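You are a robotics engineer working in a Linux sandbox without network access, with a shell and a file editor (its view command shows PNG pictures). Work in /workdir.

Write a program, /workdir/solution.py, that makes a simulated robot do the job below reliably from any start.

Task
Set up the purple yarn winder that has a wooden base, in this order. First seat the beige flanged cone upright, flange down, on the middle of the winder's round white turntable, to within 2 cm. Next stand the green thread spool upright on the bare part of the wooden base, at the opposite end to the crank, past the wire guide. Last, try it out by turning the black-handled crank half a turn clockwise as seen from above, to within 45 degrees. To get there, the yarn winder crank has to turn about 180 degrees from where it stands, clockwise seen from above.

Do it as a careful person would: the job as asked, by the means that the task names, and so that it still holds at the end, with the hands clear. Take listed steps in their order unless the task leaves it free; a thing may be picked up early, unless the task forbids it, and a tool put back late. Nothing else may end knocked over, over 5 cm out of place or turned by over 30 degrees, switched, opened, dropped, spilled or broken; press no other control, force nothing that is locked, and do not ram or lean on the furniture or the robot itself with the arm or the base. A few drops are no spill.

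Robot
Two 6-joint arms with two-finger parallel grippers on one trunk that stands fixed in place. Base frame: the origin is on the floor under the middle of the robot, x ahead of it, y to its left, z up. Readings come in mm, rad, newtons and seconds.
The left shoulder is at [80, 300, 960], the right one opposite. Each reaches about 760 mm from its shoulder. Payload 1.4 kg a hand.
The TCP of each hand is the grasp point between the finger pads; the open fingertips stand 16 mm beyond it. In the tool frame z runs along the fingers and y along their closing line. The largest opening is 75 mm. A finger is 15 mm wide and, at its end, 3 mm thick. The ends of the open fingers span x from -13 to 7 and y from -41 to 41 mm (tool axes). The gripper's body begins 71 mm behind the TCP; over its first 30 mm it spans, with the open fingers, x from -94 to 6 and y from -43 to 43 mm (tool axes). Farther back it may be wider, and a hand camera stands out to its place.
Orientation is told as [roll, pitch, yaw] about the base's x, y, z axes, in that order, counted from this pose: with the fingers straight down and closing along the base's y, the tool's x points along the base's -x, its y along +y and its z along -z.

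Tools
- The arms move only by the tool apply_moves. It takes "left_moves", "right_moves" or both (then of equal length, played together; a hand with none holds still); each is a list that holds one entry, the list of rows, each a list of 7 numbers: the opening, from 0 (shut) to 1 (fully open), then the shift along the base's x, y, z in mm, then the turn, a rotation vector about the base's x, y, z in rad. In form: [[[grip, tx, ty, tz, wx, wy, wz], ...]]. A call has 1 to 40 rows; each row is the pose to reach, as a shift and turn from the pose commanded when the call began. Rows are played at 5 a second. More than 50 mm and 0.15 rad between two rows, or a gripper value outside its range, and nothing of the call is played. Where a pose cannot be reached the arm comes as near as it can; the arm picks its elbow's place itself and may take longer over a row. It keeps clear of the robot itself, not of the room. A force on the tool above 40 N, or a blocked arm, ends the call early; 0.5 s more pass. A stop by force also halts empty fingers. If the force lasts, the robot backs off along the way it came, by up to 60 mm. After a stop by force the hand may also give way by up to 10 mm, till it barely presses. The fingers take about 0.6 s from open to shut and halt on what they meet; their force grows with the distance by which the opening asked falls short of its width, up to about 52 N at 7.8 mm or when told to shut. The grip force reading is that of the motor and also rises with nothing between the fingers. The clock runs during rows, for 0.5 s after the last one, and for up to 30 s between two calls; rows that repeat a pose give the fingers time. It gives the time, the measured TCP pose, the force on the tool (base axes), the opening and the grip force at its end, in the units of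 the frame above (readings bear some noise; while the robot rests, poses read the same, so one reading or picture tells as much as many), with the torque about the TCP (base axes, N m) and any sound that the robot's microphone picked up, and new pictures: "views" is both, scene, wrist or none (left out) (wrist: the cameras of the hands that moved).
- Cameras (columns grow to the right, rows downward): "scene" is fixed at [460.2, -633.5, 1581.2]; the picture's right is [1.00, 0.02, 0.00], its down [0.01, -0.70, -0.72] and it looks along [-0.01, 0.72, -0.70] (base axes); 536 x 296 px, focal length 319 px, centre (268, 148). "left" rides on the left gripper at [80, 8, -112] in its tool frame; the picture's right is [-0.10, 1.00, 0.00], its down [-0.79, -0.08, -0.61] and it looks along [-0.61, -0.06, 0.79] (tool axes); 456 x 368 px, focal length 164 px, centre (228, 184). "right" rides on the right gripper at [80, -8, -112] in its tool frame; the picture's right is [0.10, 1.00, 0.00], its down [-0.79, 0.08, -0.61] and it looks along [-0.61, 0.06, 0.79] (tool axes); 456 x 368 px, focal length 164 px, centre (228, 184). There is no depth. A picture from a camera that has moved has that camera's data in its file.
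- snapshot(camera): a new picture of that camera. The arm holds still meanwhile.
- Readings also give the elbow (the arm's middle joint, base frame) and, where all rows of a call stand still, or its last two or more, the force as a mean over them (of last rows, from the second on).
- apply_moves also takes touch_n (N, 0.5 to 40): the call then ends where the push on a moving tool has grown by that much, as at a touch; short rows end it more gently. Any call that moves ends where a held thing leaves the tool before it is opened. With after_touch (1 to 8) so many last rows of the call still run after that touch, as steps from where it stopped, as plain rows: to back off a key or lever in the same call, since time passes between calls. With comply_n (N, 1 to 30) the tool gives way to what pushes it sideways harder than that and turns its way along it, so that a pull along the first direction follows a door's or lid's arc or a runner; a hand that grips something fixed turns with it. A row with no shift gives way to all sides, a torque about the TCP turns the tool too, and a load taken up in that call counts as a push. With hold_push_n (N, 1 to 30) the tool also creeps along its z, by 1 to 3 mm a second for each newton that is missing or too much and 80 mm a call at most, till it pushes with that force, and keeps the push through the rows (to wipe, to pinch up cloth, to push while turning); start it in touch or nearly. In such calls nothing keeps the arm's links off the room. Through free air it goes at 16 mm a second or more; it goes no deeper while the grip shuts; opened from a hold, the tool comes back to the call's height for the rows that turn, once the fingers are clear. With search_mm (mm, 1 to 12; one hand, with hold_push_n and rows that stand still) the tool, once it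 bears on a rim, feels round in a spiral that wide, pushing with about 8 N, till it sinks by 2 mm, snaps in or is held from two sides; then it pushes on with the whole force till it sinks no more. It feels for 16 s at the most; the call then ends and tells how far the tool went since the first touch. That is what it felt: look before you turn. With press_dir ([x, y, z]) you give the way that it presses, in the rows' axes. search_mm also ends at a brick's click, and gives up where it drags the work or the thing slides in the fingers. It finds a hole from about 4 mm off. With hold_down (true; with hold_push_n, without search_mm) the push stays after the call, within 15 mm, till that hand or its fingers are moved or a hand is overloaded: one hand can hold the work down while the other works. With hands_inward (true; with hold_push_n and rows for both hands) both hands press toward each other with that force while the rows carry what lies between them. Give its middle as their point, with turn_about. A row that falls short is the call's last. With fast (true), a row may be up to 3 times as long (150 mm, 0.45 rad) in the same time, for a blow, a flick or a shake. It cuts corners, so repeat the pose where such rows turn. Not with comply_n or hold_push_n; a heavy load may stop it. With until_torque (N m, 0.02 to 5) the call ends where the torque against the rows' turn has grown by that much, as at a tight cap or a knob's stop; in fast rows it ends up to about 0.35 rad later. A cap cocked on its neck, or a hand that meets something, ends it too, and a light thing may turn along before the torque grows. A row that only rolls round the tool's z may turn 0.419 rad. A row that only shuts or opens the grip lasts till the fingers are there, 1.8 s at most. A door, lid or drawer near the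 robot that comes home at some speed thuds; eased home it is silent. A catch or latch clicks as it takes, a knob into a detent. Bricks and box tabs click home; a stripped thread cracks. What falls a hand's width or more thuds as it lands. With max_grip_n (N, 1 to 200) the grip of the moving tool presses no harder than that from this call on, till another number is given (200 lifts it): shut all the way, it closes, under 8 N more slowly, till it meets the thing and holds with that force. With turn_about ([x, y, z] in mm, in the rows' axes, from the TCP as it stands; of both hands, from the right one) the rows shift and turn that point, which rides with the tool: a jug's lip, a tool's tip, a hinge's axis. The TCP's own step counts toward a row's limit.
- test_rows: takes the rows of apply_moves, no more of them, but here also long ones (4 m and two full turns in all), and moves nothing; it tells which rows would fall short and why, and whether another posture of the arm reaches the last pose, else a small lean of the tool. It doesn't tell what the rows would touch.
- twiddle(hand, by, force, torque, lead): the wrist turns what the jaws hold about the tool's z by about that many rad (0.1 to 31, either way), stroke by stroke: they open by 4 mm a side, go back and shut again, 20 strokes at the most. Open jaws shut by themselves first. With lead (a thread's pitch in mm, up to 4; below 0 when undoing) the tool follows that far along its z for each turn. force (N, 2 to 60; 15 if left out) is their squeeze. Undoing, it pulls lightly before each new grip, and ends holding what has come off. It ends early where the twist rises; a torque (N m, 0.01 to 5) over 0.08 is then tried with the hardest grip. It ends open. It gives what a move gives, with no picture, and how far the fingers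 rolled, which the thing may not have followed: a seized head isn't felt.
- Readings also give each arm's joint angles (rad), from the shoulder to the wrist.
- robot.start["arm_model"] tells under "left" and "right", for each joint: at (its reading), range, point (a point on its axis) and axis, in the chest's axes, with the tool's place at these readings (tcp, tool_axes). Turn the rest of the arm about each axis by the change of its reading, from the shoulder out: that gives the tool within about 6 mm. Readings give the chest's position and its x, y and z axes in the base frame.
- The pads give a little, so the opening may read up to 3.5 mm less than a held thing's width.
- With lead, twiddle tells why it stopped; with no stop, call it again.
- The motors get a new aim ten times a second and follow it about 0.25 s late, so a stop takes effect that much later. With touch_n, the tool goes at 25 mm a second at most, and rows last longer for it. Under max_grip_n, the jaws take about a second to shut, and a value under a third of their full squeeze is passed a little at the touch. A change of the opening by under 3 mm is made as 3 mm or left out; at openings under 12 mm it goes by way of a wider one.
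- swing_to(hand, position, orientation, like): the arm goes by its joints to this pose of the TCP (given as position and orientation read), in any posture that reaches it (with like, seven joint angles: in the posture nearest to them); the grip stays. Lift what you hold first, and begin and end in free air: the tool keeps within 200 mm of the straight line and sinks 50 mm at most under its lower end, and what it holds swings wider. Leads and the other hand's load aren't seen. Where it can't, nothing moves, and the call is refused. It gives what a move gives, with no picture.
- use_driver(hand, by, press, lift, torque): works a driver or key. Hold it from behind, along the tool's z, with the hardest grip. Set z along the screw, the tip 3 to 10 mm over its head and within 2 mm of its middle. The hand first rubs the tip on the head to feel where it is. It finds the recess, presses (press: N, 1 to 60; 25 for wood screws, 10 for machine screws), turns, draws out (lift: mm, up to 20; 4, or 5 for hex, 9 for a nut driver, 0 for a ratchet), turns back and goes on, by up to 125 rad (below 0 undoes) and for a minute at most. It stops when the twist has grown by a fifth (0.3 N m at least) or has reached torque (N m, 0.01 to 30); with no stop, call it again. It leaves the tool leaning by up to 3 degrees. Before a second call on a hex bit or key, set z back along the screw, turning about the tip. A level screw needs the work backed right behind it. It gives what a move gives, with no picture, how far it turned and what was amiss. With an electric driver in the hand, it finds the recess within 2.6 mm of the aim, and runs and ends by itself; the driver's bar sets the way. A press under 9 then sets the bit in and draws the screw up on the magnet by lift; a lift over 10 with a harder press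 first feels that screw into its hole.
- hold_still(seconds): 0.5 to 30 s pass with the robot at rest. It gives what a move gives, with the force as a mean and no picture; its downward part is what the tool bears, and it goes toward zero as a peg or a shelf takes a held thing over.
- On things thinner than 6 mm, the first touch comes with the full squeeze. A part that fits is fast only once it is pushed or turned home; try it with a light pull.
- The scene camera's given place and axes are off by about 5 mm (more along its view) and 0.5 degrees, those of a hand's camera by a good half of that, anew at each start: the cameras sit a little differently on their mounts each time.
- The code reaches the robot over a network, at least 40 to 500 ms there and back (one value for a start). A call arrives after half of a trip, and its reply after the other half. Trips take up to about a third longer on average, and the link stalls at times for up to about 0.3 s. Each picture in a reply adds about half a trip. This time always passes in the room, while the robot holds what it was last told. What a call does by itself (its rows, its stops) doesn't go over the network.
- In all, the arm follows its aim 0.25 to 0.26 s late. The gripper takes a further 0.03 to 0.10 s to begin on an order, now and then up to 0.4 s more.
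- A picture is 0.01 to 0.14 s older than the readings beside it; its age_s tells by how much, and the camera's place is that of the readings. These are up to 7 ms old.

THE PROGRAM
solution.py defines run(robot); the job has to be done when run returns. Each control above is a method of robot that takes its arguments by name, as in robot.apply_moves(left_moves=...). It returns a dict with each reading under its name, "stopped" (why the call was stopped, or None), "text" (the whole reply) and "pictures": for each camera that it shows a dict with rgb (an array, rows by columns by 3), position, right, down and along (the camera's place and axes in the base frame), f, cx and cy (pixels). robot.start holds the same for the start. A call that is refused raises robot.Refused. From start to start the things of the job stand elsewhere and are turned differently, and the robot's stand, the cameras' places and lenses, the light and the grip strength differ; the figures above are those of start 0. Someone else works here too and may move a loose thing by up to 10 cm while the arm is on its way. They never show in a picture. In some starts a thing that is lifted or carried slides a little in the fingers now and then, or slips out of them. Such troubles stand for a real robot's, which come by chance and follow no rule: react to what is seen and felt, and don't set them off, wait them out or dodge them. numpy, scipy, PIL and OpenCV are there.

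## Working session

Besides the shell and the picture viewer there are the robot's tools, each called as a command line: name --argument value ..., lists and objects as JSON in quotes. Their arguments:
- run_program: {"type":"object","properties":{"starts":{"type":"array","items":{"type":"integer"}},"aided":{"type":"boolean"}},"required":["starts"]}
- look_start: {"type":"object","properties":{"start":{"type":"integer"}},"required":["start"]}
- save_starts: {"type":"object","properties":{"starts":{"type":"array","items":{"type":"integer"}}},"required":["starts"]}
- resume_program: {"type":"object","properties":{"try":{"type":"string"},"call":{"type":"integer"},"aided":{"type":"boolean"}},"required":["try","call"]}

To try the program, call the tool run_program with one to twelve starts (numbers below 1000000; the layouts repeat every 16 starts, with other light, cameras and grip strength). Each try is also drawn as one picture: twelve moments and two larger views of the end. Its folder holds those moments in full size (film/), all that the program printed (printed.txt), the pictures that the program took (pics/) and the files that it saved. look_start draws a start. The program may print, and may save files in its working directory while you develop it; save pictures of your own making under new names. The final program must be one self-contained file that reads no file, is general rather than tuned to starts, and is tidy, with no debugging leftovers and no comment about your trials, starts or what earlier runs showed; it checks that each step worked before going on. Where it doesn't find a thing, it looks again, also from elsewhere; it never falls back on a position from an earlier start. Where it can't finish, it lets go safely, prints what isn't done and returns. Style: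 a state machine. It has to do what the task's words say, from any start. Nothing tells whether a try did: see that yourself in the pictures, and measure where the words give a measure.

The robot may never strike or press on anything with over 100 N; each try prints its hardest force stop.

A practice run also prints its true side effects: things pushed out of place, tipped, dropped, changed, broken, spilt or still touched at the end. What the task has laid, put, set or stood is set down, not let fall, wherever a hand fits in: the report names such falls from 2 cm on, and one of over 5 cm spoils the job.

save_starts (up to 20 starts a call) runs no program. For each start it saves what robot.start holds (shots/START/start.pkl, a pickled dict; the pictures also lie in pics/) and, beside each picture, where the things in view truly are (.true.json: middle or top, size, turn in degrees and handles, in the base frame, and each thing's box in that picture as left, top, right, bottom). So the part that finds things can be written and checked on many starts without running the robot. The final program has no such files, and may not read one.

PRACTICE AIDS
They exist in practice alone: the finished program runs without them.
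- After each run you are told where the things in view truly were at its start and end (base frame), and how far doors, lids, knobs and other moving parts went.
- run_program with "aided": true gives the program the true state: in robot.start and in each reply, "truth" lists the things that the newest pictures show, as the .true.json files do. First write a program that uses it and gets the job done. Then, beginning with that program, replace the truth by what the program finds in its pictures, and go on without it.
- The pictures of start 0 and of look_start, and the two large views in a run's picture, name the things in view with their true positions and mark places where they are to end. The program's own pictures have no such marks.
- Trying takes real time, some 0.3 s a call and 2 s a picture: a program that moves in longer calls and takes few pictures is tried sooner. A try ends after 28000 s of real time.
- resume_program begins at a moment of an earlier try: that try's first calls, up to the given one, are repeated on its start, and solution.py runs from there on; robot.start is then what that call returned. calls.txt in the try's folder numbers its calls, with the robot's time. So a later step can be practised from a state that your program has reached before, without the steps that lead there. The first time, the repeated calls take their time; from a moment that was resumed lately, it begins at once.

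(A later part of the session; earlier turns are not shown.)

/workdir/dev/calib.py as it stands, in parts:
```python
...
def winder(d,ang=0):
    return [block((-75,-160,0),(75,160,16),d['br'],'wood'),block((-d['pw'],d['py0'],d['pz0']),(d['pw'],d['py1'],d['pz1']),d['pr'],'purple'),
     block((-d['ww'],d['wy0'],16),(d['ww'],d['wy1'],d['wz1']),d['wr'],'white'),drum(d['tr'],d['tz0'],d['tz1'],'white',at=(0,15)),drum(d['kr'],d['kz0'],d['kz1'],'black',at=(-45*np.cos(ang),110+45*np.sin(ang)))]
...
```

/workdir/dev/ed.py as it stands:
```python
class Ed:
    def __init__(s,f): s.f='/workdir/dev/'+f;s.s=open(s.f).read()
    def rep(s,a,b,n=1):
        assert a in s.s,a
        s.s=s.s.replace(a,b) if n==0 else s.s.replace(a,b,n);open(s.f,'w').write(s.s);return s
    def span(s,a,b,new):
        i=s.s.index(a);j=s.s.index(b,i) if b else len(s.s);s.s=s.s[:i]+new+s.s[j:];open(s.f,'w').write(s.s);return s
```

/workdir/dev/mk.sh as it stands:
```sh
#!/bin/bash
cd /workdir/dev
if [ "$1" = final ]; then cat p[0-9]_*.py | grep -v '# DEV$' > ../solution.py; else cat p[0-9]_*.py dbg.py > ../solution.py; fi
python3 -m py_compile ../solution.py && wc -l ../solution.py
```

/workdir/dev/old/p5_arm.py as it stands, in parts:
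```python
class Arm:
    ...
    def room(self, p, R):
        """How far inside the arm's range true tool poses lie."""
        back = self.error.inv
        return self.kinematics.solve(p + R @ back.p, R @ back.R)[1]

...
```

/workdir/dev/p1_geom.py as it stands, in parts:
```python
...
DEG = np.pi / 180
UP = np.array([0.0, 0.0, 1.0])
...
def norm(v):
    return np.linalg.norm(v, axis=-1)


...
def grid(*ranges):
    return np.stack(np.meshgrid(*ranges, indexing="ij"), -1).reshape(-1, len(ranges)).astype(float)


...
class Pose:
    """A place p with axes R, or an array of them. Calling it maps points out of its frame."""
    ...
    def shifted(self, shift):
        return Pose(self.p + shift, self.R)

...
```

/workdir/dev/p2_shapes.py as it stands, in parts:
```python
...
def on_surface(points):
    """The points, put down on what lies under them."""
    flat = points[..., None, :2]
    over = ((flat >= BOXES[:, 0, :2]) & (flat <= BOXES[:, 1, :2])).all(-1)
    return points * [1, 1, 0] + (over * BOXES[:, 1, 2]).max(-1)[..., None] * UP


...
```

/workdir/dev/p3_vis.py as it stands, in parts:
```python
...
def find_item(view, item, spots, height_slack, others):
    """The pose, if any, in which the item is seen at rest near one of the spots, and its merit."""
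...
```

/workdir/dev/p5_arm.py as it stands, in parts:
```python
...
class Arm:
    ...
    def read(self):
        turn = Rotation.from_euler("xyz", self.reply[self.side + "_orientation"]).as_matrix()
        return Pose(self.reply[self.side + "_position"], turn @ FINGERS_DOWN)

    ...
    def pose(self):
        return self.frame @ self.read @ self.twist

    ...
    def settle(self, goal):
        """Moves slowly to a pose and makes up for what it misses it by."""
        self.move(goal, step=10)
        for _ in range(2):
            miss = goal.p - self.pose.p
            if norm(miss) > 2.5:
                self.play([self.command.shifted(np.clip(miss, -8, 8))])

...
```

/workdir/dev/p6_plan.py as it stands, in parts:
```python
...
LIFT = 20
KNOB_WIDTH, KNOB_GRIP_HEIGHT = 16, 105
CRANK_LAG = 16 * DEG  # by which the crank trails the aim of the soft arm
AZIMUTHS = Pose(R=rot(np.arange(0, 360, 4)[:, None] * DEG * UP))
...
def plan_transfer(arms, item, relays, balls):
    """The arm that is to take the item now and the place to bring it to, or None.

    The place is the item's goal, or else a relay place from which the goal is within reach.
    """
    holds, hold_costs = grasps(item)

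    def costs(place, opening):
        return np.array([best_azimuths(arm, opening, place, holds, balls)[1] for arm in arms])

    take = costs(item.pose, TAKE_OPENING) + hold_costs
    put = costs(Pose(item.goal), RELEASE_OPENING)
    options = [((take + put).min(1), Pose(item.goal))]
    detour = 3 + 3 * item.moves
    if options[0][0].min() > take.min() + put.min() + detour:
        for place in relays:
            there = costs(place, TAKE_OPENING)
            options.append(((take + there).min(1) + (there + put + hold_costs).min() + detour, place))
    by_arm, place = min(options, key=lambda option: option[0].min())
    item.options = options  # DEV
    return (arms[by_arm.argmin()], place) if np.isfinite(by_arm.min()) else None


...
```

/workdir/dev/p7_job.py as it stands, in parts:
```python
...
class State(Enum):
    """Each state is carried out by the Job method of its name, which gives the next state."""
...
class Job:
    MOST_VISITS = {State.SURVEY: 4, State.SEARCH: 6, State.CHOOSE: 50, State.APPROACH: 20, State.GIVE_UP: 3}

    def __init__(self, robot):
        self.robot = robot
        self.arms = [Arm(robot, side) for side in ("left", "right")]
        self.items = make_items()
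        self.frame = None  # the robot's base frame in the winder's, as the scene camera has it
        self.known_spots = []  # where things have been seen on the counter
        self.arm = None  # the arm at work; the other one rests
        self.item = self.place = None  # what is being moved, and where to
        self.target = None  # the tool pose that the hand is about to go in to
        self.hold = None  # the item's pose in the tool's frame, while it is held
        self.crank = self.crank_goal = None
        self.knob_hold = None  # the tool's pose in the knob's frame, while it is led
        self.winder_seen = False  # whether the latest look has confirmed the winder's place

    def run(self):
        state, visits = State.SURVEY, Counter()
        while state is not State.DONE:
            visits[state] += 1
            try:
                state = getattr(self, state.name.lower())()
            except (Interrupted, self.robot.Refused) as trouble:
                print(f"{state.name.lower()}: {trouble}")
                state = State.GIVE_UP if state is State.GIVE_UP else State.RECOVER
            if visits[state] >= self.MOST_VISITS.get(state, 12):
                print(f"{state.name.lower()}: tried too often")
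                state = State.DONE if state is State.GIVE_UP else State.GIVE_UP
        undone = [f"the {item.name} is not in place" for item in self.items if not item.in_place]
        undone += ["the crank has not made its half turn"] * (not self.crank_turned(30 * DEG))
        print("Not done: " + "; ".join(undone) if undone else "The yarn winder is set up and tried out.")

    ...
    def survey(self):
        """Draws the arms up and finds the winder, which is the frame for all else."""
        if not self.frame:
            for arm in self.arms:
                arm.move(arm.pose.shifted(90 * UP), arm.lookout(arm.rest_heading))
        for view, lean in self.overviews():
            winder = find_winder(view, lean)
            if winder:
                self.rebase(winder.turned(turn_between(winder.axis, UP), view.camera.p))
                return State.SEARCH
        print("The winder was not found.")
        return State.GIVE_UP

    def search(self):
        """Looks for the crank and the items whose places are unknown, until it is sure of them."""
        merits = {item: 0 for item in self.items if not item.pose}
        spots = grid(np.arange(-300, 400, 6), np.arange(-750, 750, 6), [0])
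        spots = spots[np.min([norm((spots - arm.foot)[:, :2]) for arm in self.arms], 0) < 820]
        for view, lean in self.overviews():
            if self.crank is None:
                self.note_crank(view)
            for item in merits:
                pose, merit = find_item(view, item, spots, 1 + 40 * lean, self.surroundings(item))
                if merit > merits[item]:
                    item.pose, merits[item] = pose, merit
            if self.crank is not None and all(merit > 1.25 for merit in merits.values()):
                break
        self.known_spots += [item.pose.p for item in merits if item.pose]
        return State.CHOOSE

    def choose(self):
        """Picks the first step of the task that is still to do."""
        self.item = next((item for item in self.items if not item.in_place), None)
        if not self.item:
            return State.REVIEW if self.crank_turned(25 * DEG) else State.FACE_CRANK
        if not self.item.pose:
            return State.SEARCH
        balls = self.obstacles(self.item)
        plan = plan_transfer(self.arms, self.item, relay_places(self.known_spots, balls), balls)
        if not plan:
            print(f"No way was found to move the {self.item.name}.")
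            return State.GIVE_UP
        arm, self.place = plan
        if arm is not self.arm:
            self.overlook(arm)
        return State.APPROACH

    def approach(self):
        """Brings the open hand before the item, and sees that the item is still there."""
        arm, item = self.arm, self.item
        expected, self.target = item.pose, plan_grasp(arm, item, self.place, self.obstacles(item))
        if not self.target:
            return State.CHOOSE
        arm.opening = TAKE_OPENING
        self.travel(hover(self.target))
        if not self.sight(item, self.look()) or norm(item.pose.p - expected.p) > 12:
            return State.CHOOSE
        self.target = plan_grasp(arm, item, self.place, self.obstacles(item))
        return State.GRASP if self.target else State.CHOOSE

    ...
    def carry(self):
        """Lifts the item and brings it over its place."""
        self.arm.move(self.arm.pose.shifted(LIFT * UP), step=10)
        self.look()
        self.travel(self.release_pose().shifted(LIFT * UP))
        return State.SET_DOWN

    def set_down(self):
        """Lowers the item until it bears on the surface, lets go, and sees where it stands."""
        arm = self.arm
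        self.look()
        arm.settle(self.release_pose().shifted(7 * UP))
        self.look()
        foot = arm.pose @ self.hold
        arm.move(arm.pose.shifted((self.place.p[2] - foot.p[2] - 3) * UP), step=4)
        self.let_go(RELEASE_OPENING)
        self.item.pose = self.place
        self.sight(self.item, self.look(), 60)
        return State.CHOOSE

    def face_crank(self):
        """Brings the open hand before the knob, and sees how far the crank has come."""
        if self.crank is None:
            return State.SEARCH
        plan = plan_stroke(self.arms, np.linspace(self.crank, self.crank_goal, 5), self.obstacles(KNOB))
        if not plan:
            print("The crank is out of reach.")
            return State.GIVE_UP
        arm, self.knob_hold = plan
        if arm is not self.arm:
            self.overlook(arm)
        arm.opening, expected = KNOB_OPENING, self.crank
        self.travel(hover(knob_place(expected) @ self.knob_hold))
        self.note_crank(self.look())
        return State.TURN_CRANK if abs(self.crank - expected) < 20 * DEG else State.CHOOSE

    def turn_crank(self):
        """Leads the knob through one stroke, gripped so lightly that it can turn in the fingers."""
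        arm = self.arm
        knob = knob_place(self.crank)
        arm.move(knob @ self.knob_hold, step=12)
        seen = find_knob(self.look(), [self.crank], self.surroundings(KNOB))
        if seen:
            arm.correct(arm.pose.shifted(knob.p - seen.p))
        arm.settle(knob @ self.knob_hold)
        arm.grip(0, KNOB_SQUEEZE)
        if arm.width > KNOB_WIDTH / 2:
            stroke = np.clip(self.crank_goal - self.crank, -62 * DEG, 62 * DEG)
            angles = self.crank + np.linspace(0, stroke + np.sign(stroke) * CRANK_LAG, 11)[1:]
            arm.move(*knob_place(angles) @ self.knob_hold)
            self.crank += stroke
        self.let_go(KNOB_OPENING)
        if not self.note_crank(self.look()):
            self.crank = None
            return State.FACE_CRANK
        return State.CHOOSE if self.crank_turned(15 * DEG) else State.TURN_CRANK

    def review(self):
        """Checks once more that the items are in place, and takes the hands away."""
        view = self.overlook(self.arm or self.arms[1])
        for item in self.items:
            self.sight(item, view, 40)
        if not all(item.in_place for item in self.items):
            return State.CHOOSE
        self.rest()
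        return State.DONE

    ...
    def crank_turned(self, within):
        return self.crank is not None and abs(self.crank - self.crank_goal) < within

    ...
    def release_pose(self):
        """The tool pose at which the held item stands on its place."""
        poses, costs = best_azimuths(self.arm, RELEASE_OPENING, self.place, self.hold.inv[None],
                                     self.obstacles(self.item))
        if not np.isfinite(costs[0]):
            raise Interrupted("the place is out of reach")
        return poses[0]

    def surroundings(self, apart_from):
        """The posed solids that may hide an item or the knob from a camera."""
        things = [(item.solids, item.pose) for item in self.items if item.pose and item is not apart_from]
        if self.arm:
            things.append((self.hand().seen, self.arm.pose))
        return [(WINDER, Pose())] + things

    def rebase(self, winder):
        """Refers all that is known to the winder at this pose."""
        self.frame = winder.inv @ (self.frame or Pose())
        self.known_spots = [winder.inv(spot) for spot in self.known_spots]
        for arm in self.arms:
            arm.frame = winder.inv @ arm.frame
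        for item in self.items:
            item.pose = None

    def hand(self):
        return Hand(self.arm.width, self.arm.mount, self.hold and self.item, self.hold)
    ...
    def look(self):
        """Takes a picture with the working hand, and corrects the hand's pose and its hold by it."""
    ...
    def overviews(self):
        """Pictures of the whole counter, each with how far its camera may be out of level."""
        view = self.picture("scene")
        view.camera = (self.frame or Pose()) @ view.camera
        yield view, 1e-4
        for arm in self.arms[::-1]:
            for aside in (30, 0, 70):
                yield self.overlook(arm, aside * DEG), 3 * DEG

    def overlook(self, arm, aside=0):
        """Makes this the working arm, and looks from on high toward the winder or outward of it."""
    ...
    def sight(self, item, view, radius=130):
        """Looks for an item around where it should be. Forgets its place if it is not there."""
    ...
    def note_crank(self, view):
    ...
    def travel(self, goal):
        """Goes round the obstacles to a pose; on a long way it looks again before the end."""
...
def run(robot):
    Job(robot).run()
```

```bash
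cd /workdir/runs && cat > ../dev/holds.sh <<'E'
#!/bin/bash
for d in "$@"; do echo "== $d"; python3 - $d <<'P'
import re,sys
L=open(sys.argv[1]+'/dbg.txt').read().split('\n');cur=[]
for i,l in enumerate(L):
    m=re.search(r'hold_share=([\d.]+).*hold \[(.*?)\] tilt(\d+)',l)
    if m:
        x,y,z=map(float,m[2].split());cur.append(f"r{(x*x+y*y)**.5:.0f}z{z:.0f}t{m[3]}"+('?' if float(m[1])<.7 else ''))
    elif cur and '->' in l and 'SET_DOWN' not in l and 'CARRY' not in l:
        print(' ',*cur,re.sub(r'[ .]+',' ',l.split('TRUE')[-1].split('cr')[0]));cur=[]
P
done
E
chmod +x ../dev/holds.sh; ../dev/holds.sh 012_* 013_*
```

```text
== 012_start1
  r2z49t59 r2z48t59 r2z48t59 r1z49t58  [ 0 15 68 ]t0 [ 111 -404 0 ]t0 
  r15z52t67 r15z58t66 r14z58t65 r14z58t64  [ 0 15 68 ]t0 [ -6 -114 16 ]t0 
== 012_start7
  r7z48t42 r1z49t36 r1z49t36 r2z49t36  [ -50 -194 0 ]t0 [ -5 -285 0 ]t0 
  r3z57t49 r4z58t50 r4z57t50 r4z58t49  [ 2 15 68 ]t0 [ -5 -285 0 ]t0 
  r2z39t54 r2z39t53 r1z39t53 r1z39t53  [ 2 15 68 ]t0 [ -0 -114 16 ]t0 
== 012_start8
  r5z50t41 r5z49t41 r5z49t42  [ -53 -240 0 ]t0 [ 49 -281 0 ]t0 
  r3z48t58 r4z48t58 r3z48t57 r3z48t57  [ 0 15 68 ]t0 [ 49 -281 0 ]t0 
  r5z48t56 r5z48t55 r5z48t55 r5z48t55  [ 0 15 68 ]t0 [ -5 -117 16 ]t0 
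== 012_start9
  r4z49t34 r4z49t34 r3z49t35 r3z49t34  [-3 15 68 ]t0 [ 11 -369 0 ]t0 
  r1z37t52 r3z37t51 r2z36t50 r1z36t50  [-3 15 68 ]t0 [ -1 -113 16 ]t0 
== 013_start17
  r3z51t42 r3z51t43 r3z51t41  [ -52 -241 0 ]t0 [ 111 -404 0 ]t0 
  r7z43t42 r7z43t43 r7z43t43  [ -53 -243 0 ]t0 [ 111 -404 0 ]t0 
  r3z47t57 r2z47t57 r2z47t57 r2z47t56  [ 1 17 68 ]t0 [ 111 -404 0 ]t0 
  r15z56t66 r15z58t65 r14z59t65 r14z59t64  [ 1 17 68 ]t0 [ -1 -113 16 ]t0 
== 013_start18
  r4z50t50 r5z50t51 r4z50t51 r4z50t50  [ 0 16 68 ]t0 [ 25 -249 0 ]t0 
  r2z38t53 r0z38t52 r0z38t52 r1z38t52  [ 0 16 68 ]t0 [ -3 -114 16 ]t0 
  r3z46t52 r3z46t52 r3z46t52  [-0 15 68 ]t0 [ -1 -114 16 ]t0 
== 013_start19
  r2z50t34 r2z50t33 r2z49t31  [ -50 -200 0 ]t0 [ 19 -382 0 ]t0 
  r2z48t56 r3z48t57 r3z48t57 r2z48t56  [ 0 17 68 ]t0 [ 19 -382 0 ]t0 
  r0z44t52 r1z44t52 r0z44t52 r0z44t52  [ 0 17 68 ]t0 [ -4 -114 16 ]t0 
== 013_start21
  r6z55t63 r7z55t63 r6z55t63 r6z55t63  [-0 15 68 ]t0 [ -2 -413 0 ]t0 
  r4z42t57 r2z42t57 r3z42t56 r3z42t55  [-0 15 68 ]t0 [ -3 -115 16 ]t0 
== 013_start22
  r3z50t41 r4z51t41 r5z51t41  [ -48 -239 0 ]t0 [ 44 -299 0 ]t0 
  r4z48t58 r4z48t58 r3z48t57 r3z48t58  [ 2 14 68 ]t0 [ 44 -299 0 ]t0 
  r1z36t55 r1z36t54 r1z36t54 r1z35t53  [ 2 14 68 ]t0 [ -0 -115 16 ]t0 
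== 013_start26
  r3z50t56 r2z50t56 r3z50t56 r1z50t54  [-2 18 68 ]t0 [ 104 -372 0 ]t0 
  r5z37t59 r5z37t58 r4z37t57 r4z37t56  [-2 18 68 ]t0 [ -3 -112 16 ]t0 
== 013_start27
  r4z49t40 r4z48t40 r3z48t40 r3z47t40  [ -80 -202 0 ]t0 [ 29 -200 0 ]t0 
  r1z52t40 r0z52t41 r0z52t41 r1z52t41  [ -79 -200 0 ]t0 [ 29 -200 0 ]t0 
  r7z39t58 r6z38t58 r5z39t57 r5z39t57  [ 1 18 68 ]t0 [ 29 -200 0 ]t0 
  r4z45t62 r4z45t61 r4z45t61  [ 1 18 68 ]t0 [ -6 -111 16 ]t0 
== 013_start28
  r8z63t50 r8z62t52 r9z63t51 r9z63t51  [-2 13 68 ]t0 [ -3 -401 0 ]t0 
  r1z36t53 r2z36t53 r2z36t52 r2z36t52  [-2 13 68 ]t0 [ 1 -113 16 ]t0 
```

```bash
cd /workdir/runs && python3 - <<'P'
import re,glob,numpy as np
for d in sorted(glob.glob('013_*')):
    st='';cur=[];o=[]
    for l in open(d+'/dbg.txt'):
        if re.match('^[A-Z_]+$',l): st=l[0]
        m=re.search(r'miss\[(.*?)\] room(-?\d+)',l)
        if m: cur.append(np.array(m[1].split(),float));room=m[2]
        elif cur: o.append(f"{st}{room}:"+'>'.join(f'{np.linalg.norm(c):.0f}' for c in cur));cur=[]
    print(d[4:],*o)
P
```

```text
start17 G47:2 S30:5>6>6 G37:5>4>5 S34:1 G13:3>1 S28:4>4>5 G5:9>22>1 S22:3>4>1 T106:3>3>4 T88:2 T41:2 T26:3>8>4
start18 G23:2 S17:6>5>1 G113:3>1 S70:5>2 T93:3>4>2 T76:2 T33:2 G21:2 S22:5>4>2
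start19 G15:1 S63:1 G12:1 S43:6>6>6 G105:6>3>5 S59:2 T99:2 T85:1 T43:1
start21 G10:2 S117:1 G93:2 S7:5>1 T142:2 T123:1 T79:3 T74:1
start22 G88:1 S51:3>3>3 G10:4>1 S47:1 G28:2 S8:5>3>6 T100:2 T81:4>2 T37:4>2 T28:5>2
start26 G26:2 S11:6>6>0 G12:2 S30:1 T97:1 T93:2 T59:0 T27:2 T20:1
start27 G74:1 S29:3>3>3 G40:1 S22:1 G17:3>3>8 S5:3>2 G18:1 S8:8>2 T95:2 T78:1 T41:3>3>2 T21:3>1
start28 G30:2 S-2:3>1 G129:2 S70:1 T101:2 T85:2 T45:2
```

```bash
cd /workdir/runs && for s in 21 26 27 28; do grep -B1 -A5 'left the tool' 013_start$s/dbg.txt | sed -E 's/array//g; s/ +/ /g; s/\[[^]]*\]t0//g' | cut -c1-90; done; grep -h -A0 -E '^  -> (TURN|CHOOSE)' 013_start{17,22,26,27}/dbg.txt | sed -E 's/.*TRUE.*cr/cr/' | uniq | tr '\n' ' '
```

```text
 #87 137.8 left rows2 at [ 18.9 147.8 101.4] h0 t50 w16.0 F[-0.4, 0.4, -0.6] 
 #88 139.5 left rows11 at [ 29.1 141.2 101.4] h1 t49 w15.8 F[0.4, -0.2, -0.1] stopped in r
RECOVER
 #89 140.5 left rows2 at [ 29.1 141.3 101.3] h1 t49 w15.8 F[-0.8, 0.9, 0.3] 
 #90 141.7 left rows2 at [ 29.1 141.1 101.4] h1 t49 w43.8 F[-1.2, -0.4, -0.1] 
 #91 143.9 left rows8 at [-11.7 140.3 165.4] h1 t49 w43.8 F[0.5, 1.2, -2.0] 
 -> CHOOSE   cr121 TRUE   cr133.2 W[604. 193. 873.]
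 #72 106.2 left rows2 at [-47.6 109.8 102.1] h-5 t60 w16.0 F[-1.4, 0.1, -1.1] 
 #73 108.7 left rows11 at [-35.9 135.5 102.1] h-7 t59 w15.1 F[0.0, 0.1, 0.3] stopped in ro
RECOVER
 #74 109.6 left rows2 at [-35.9 135.5 102. ] h-7 t59 w15.1 F[-1.8, 0.6, -0.1] 
 #75 110.8 left rows2 at [-35.9 135.5 102. ] h-7 t59 w44.1 F[-1.2, -0.4, -1.3] 
 #76 113.0 left rows8 at [-81.4 141.5 159.1] h-7 t59 w44.1 F[4.6, 0.2, 1.3] 
 -> CHOOSE   cr1 TRUE   cr34.8 W[659. 78. 889.]
 #126 192.3 left rows2 at [-48.2 109.5 103.9] h-5 t65 w15.6 F[0.1, 0.1, 1.4] 
 #127 195.2 left rows11 at [-19.5 147.1 103.4] h-6 t64 w14.0 F[0.8, -1.1, 1.0] stopped in 
RECOVER
 #128 196.1 left rows2 at [-19.5 147. 103.3] h-6 t64 w14.0 F[-0.4, 0.3, -0.3] 
 #129 197.3 left rows2 at [-19.4 147.3 103.3] h-6 t64 w44.0 F[1.3, 0.0, 0.0] 
 #130 199.4 left rows8 at [-66. 154.7 154.5] h-6 t64 w44.0 F[6.6, -1.4, 1.4] 
 -> CHOOSE   cr0 TRUE   cr55.5 W[697. 95. 880.]
 #75 128.5 left rows2 at [-22.2 153.1 102.9] h-15 t60 w15.8 F[-2.5, 0.2, -0.4] 
 #76 132.1 left rows11 at [ 32.3 148.3 102.8] h-13 t59 w14.2 F[0.1, -0.6, -0.1] stopped in
RECOVER
 #77 133.2 left rows2 at [ 32.4 148.5 102.8] h-13 t59 w14.2 F[0.9, 0.0, -0.5] 
 #78 134.6 left rows2 at [ 32.4 148.4 102.8] h-13 t59 w44.2 F[0.0, 0.2, -0.5] 
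 #79 136.9 left rows8 at [-12.8 158.5 159.2] h-13 t59 w44.2 F[5.7, -1.4, 0.1] 
 -> CHOOSE   cr65 TRUE   cr120.7 W[631. -25. 871.]
cr-0.0 W[665. 140. 887.] -- cr-0.0 W[665. 140. 887.] -- cr-0.0 W[665. 140. 887.] -- cr-0.0 W[665. 140. 887.] -- cr-0.0 W[665. 140. 887.] -- cr-0.0 W[665. 140. 887.] -- cr-0.0 W[665. 140. 887.] -- cr59.9 W[665. 140. 887.] -- cr124.4 W[665. 140. 887.] -- cr162.7 W[665. 140. 887.] -- cr173.2 W[665. 140. 887.] -- cr173.2 W[665. 140. 887.] -- cr173.2 W[665. 140. 887.] -- cr-0.0 W[644. 131. 872.] -- cr-0.0 W[644. 131. 872.] -- cr-0.4 W[644. 131. 872.] -- cr-0.4 W[644. 131. 872.] -- cr-0.4 W[644. 131. 872.] -- cr64.6 W[644. 131. 872.] -- cr126.2 W[644. 131. 872.] -- cr159.2 W[644. 131. 872.] -- cr167.6 W[644. 131. 872.] -- cr167.6 W[644. 131. 872.] -- cr167.6 W[644. 131. 872.] -- cr-0.0 W[659.  78. 889.] -- cr0.0 W[659.  78. 889.] -- cr0.0 W[659.  78. 889.] -- cr0.0 W[659.  78. 889.] -- cr0.0 W[659.  78. 889.] -- cr34.8 W[659.  78. 889.] -- cr34.8 W[659.  78. 889.] -- cr34.8 W[659.  78. 889.] -- cr89.4 W[659.  78. 889.] -- cr141.9 W[659.  78. 889.] -- cr163.2 W[659.  78. 889.] -- cr169.7 W[659.  78. 889.] -- cr169.7 W[659.  78. 889.] -- cr169.7 W[659.  78. 889.] -- cr-0.0 W[697.  95. 880.] -- cr-0.0 W[697.  95. 880.] -- cr-0.0 W[697.  95. 880.] -- cr-0.0 W[697.  95. 880.] -- cr-0.0 W[697.  95. 880.] -- cr-0.0 W[697.  95. 880.] -- cr-0.0 W[697.  95. 880.] -- cr55.5 W[697.  95. 880.] -- cr55.5 W[697.  95. 880.] -- cr55.5 W[697.  95. 880.] -- cr115.9 W[697.  95. 880.] -- cr159.8 W[696.  95. 880.] -- cr164.0 W[696.  95. 880.] -- cr164.0 W[696.  95. 880.] -- cr164.0 W[696.  95. 880.] -- cr164.0 W[696.  95. 880.] -- cr164.0 W[696.  95. 880.] -- cr164.0 W[696.  95. 880.] -- cr164.0 W[696.  95. 880.] -- cr164.0 W[696.  95. 880.] -- cr164.0 W[696.  95. 880.]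 -- cr164.0 W[696.  95. 880.] -- cr164.0 W[696.  95. 880.] -- cr164.0 W[696.  95. 880.] 
```

```bash
cd /workdir/dev && python3 - <<'E'
from ed import Ed
e=Ed('p7_job.py')
e.rep('''        self.winder_seen = False  # whether the latest look has confirmed the winder's place
''','''        self.winder_seen = False  # whether the latest look has confirmed the winder's place
        self.previous = None  # the state before the present one
''')
e.span('''    def run(self):''','''        undone = [''','''    def run(self):
        state, visits = State.SURVEY, Counter()
        while state is not State.DONE:
            visits[state] += 1
            try:
                following = getattr(self, state.name.lower())()
            except (Interrupted, self.robot.Refused) as trouble:
                print(f"{state.name.lower()}: {trouble}")
                following = State.GIVE_UP if state is State.GIVE_UP else State.RECOVER
            if visits[following] >= self.MOST_VISITS.get(following, 12):
                print(f"{following.name.lower()}: tried too often")
                following = State.DONE if following is State.GIVE_UP else State.GIVE_UP
            self.previous, state = state, following
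''')
e.rep('''                return State.SEARCH
        print("The winder was not found.")''','''                return State.CARRY if self.hold else State.SEARCH
        print("The winder was not found.")''')
e.rep('''                    item.pose, merits[item] = pose, merit''','''                    item.pose, merits[item] = Pose(on_surface(pose.p)), merit''')
e.rep('''        if arm is not self.arm:
            self.overlook(arm)
        return State.APPROACH''','''        if arm is not self.arm:
            self.overlook(arm)
            if not self.winder_seen:
                return State.SURVEY
        return State.APPROACH''')
e.rep('''if not self.sight(item, self.look()) or norm(item.pose.p - expected.p) > 12:''','''if not self.sight(item, self.look()) or item.in_place or norm(item.pose.p - expected.p) > 12:''')
e.rep('''        self.travel(self.release_pose().shifted(LIFT * UP))
        return State.SET_DOWN
''','''        self.travel(self.release_pose().shifted(LIFT * UP))
        self.look()
        in_doubt = self.place.p[2] > 0 and not self.winder_seen and self.previous is not State.SURVEY
        return State.SURVEY if in_doubt else State.SET_DOWN
''').rep('''        arm = self.arm
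        self.look()
        arm.settle(self.release_pose()''','''        arm = self.arm
        arm.settle(self.release_pose()''')
e.rep('''        self.note_crank(self.look())
        return State.TURN_CRANK if''','''        view = self.look()
        if not self.winder_seen:
            return State.SURVEY
        self.note_crank(view)
        return State.TURN_CRANK if''')
e.rep('self.crank_turned(15 * DEG)','self.crank_turned(20 * DEG)').rep('self.crank_turned(25 * DEG)','self.crank_turned(20 * DEG)')
e.rep('''        for item in self.items:
            self.sight(item, view, 40)
        if not all(item.in_place for item in self.items):
            return State.CHOOSE
''','''        for item in self.items:
            span = np.arange(-12, 13, 3)
            if not find_item(view, item, item.pose.p + grid(span, span, [0]), 3, self.surroundings(item))[0]:
                item.pose = None
                return State.SEARCH
''')
e.rep('''            item.pose = None

    def hand''','''            if item.pose and not item.in_place:
                item.pose = winder.inv @ item.pose

    def hand''')
e.rep('for arm in self.arms[::-1]:','for arm in [self.arm] if self.hold else self.arms[::-1]:')
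e.rep('State.SURVEY: 4,','State.SURVEY: 6,')
p=Ed('p6_plan.py')
p.rep('CRANK_LAG = 16','CRANK_LAG = 22').rep('''        for place in relays:
''','''        for place in (place for place in relays if norm(place.p - item.pose.p) > 20):
''')
E
./mk.sh; cd ../runs; grep -A12 -m3 -E '^CHOOSE' 013_start27/dbg.txt | tail -22 | sed -E 's/array//g; s/ +/ /g' | cut -c1-130
```

```text
1244 ../solution.py
 #33 track_winder (([ 4.2, -3.7, -3.9]), ([-3.5, 1.7, 1.7])) tip_share=0.88 share=0.97 
 -> APPROACH [ -81. -204. 0.]t0 [ 31. -199. 0.]t0 cr-1 TRUE [ -80. -202. 0.]t0 [ 29. -200. 0.]t0 cr-0.0 W[697. 95. 880.]
APPROACH
 #34 54.4 left rows15 at [-165.2 -111.2 124.7] h-35 t57 w66.0 F[-3.2, 2.7, -0.1] 
 #35 track_winder (([ 1.4, -3.7, 1.4]), ([-0.8, -0.1, -0.2])) share=0.87 
 #36 56.4 left rows6 at [-120.3 -169.2 103.8] h-40 t60 w66.0 F[-8.8, 6.9, -1.2] 
 #37 track_winder None share=0.14 
 #37 find_item cone [ -55.3 -284.9 2.2] merit=1.34 share=0.95 
 -> CHOOSE [ -55. -285. 0.]t0 [ 31. -199. 0.]t0 cr-1 TRUE [ -56. -284. 0.]t0 [ 29. -200. 0.]t0 cr-0.0 W[697. 95. 880.]
CHOOSE
 #38 64.6 left rows28 at [-342.7 310.4 181.6] h24 t46 w66.0 F[0.6, -1.7, -0.4] 
 #39 68.7 right rows17 at [-357.6 -228.9 183.6] h33 t46 w49.8 F[-2.0, -1.7, -1.9] 
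 #40 track_winder (([-1.6, -2.5, -0.6]), ([-0.4, 0.2, -0.2])) share=0.95 
 -> APPROACH [ -55. -285. 0.]t0 [ 31. -199. 0.]t0 cr-1 TRUE [ -56. -284. 0.]t0 [ 29. -200. 0.]t0 cr-0.0 W[697. 95. 880.]
APPROACH
 #41 72.0 right rows11 at [-169.8 -273.9 138.2] h19 t43 w66.0 F[-1.2, 0.2, -0.4] 
 #42 track_winder (([ 2.2, 0.9, -0.7]), ([-0.1, -0.1, -0.1])) share=0.97 
 #43 74.0 right rows6 at [ -94.7 -291. 118.5] h12 t42 w66.0 F[-2.5, 0.7, 0.6] 
 #44 track_winder (([ 1.9, 1.7, -1.4]), ([ 0.1, -0.1, 0.2])) share=0.96 
 #44 find_item cone [ -57.6 -286.6 2.9] merit=1.45 share=0.73 
 -> GRASP [ -58. -287. 0.]t0 [ 31. -199. 0.]t0 cr-1 TRUE [ -56. -284. 0.]t0 [ 29. -200. 0.]t0 cr-0.0 W[697. 95. 880.]
GRASP
```

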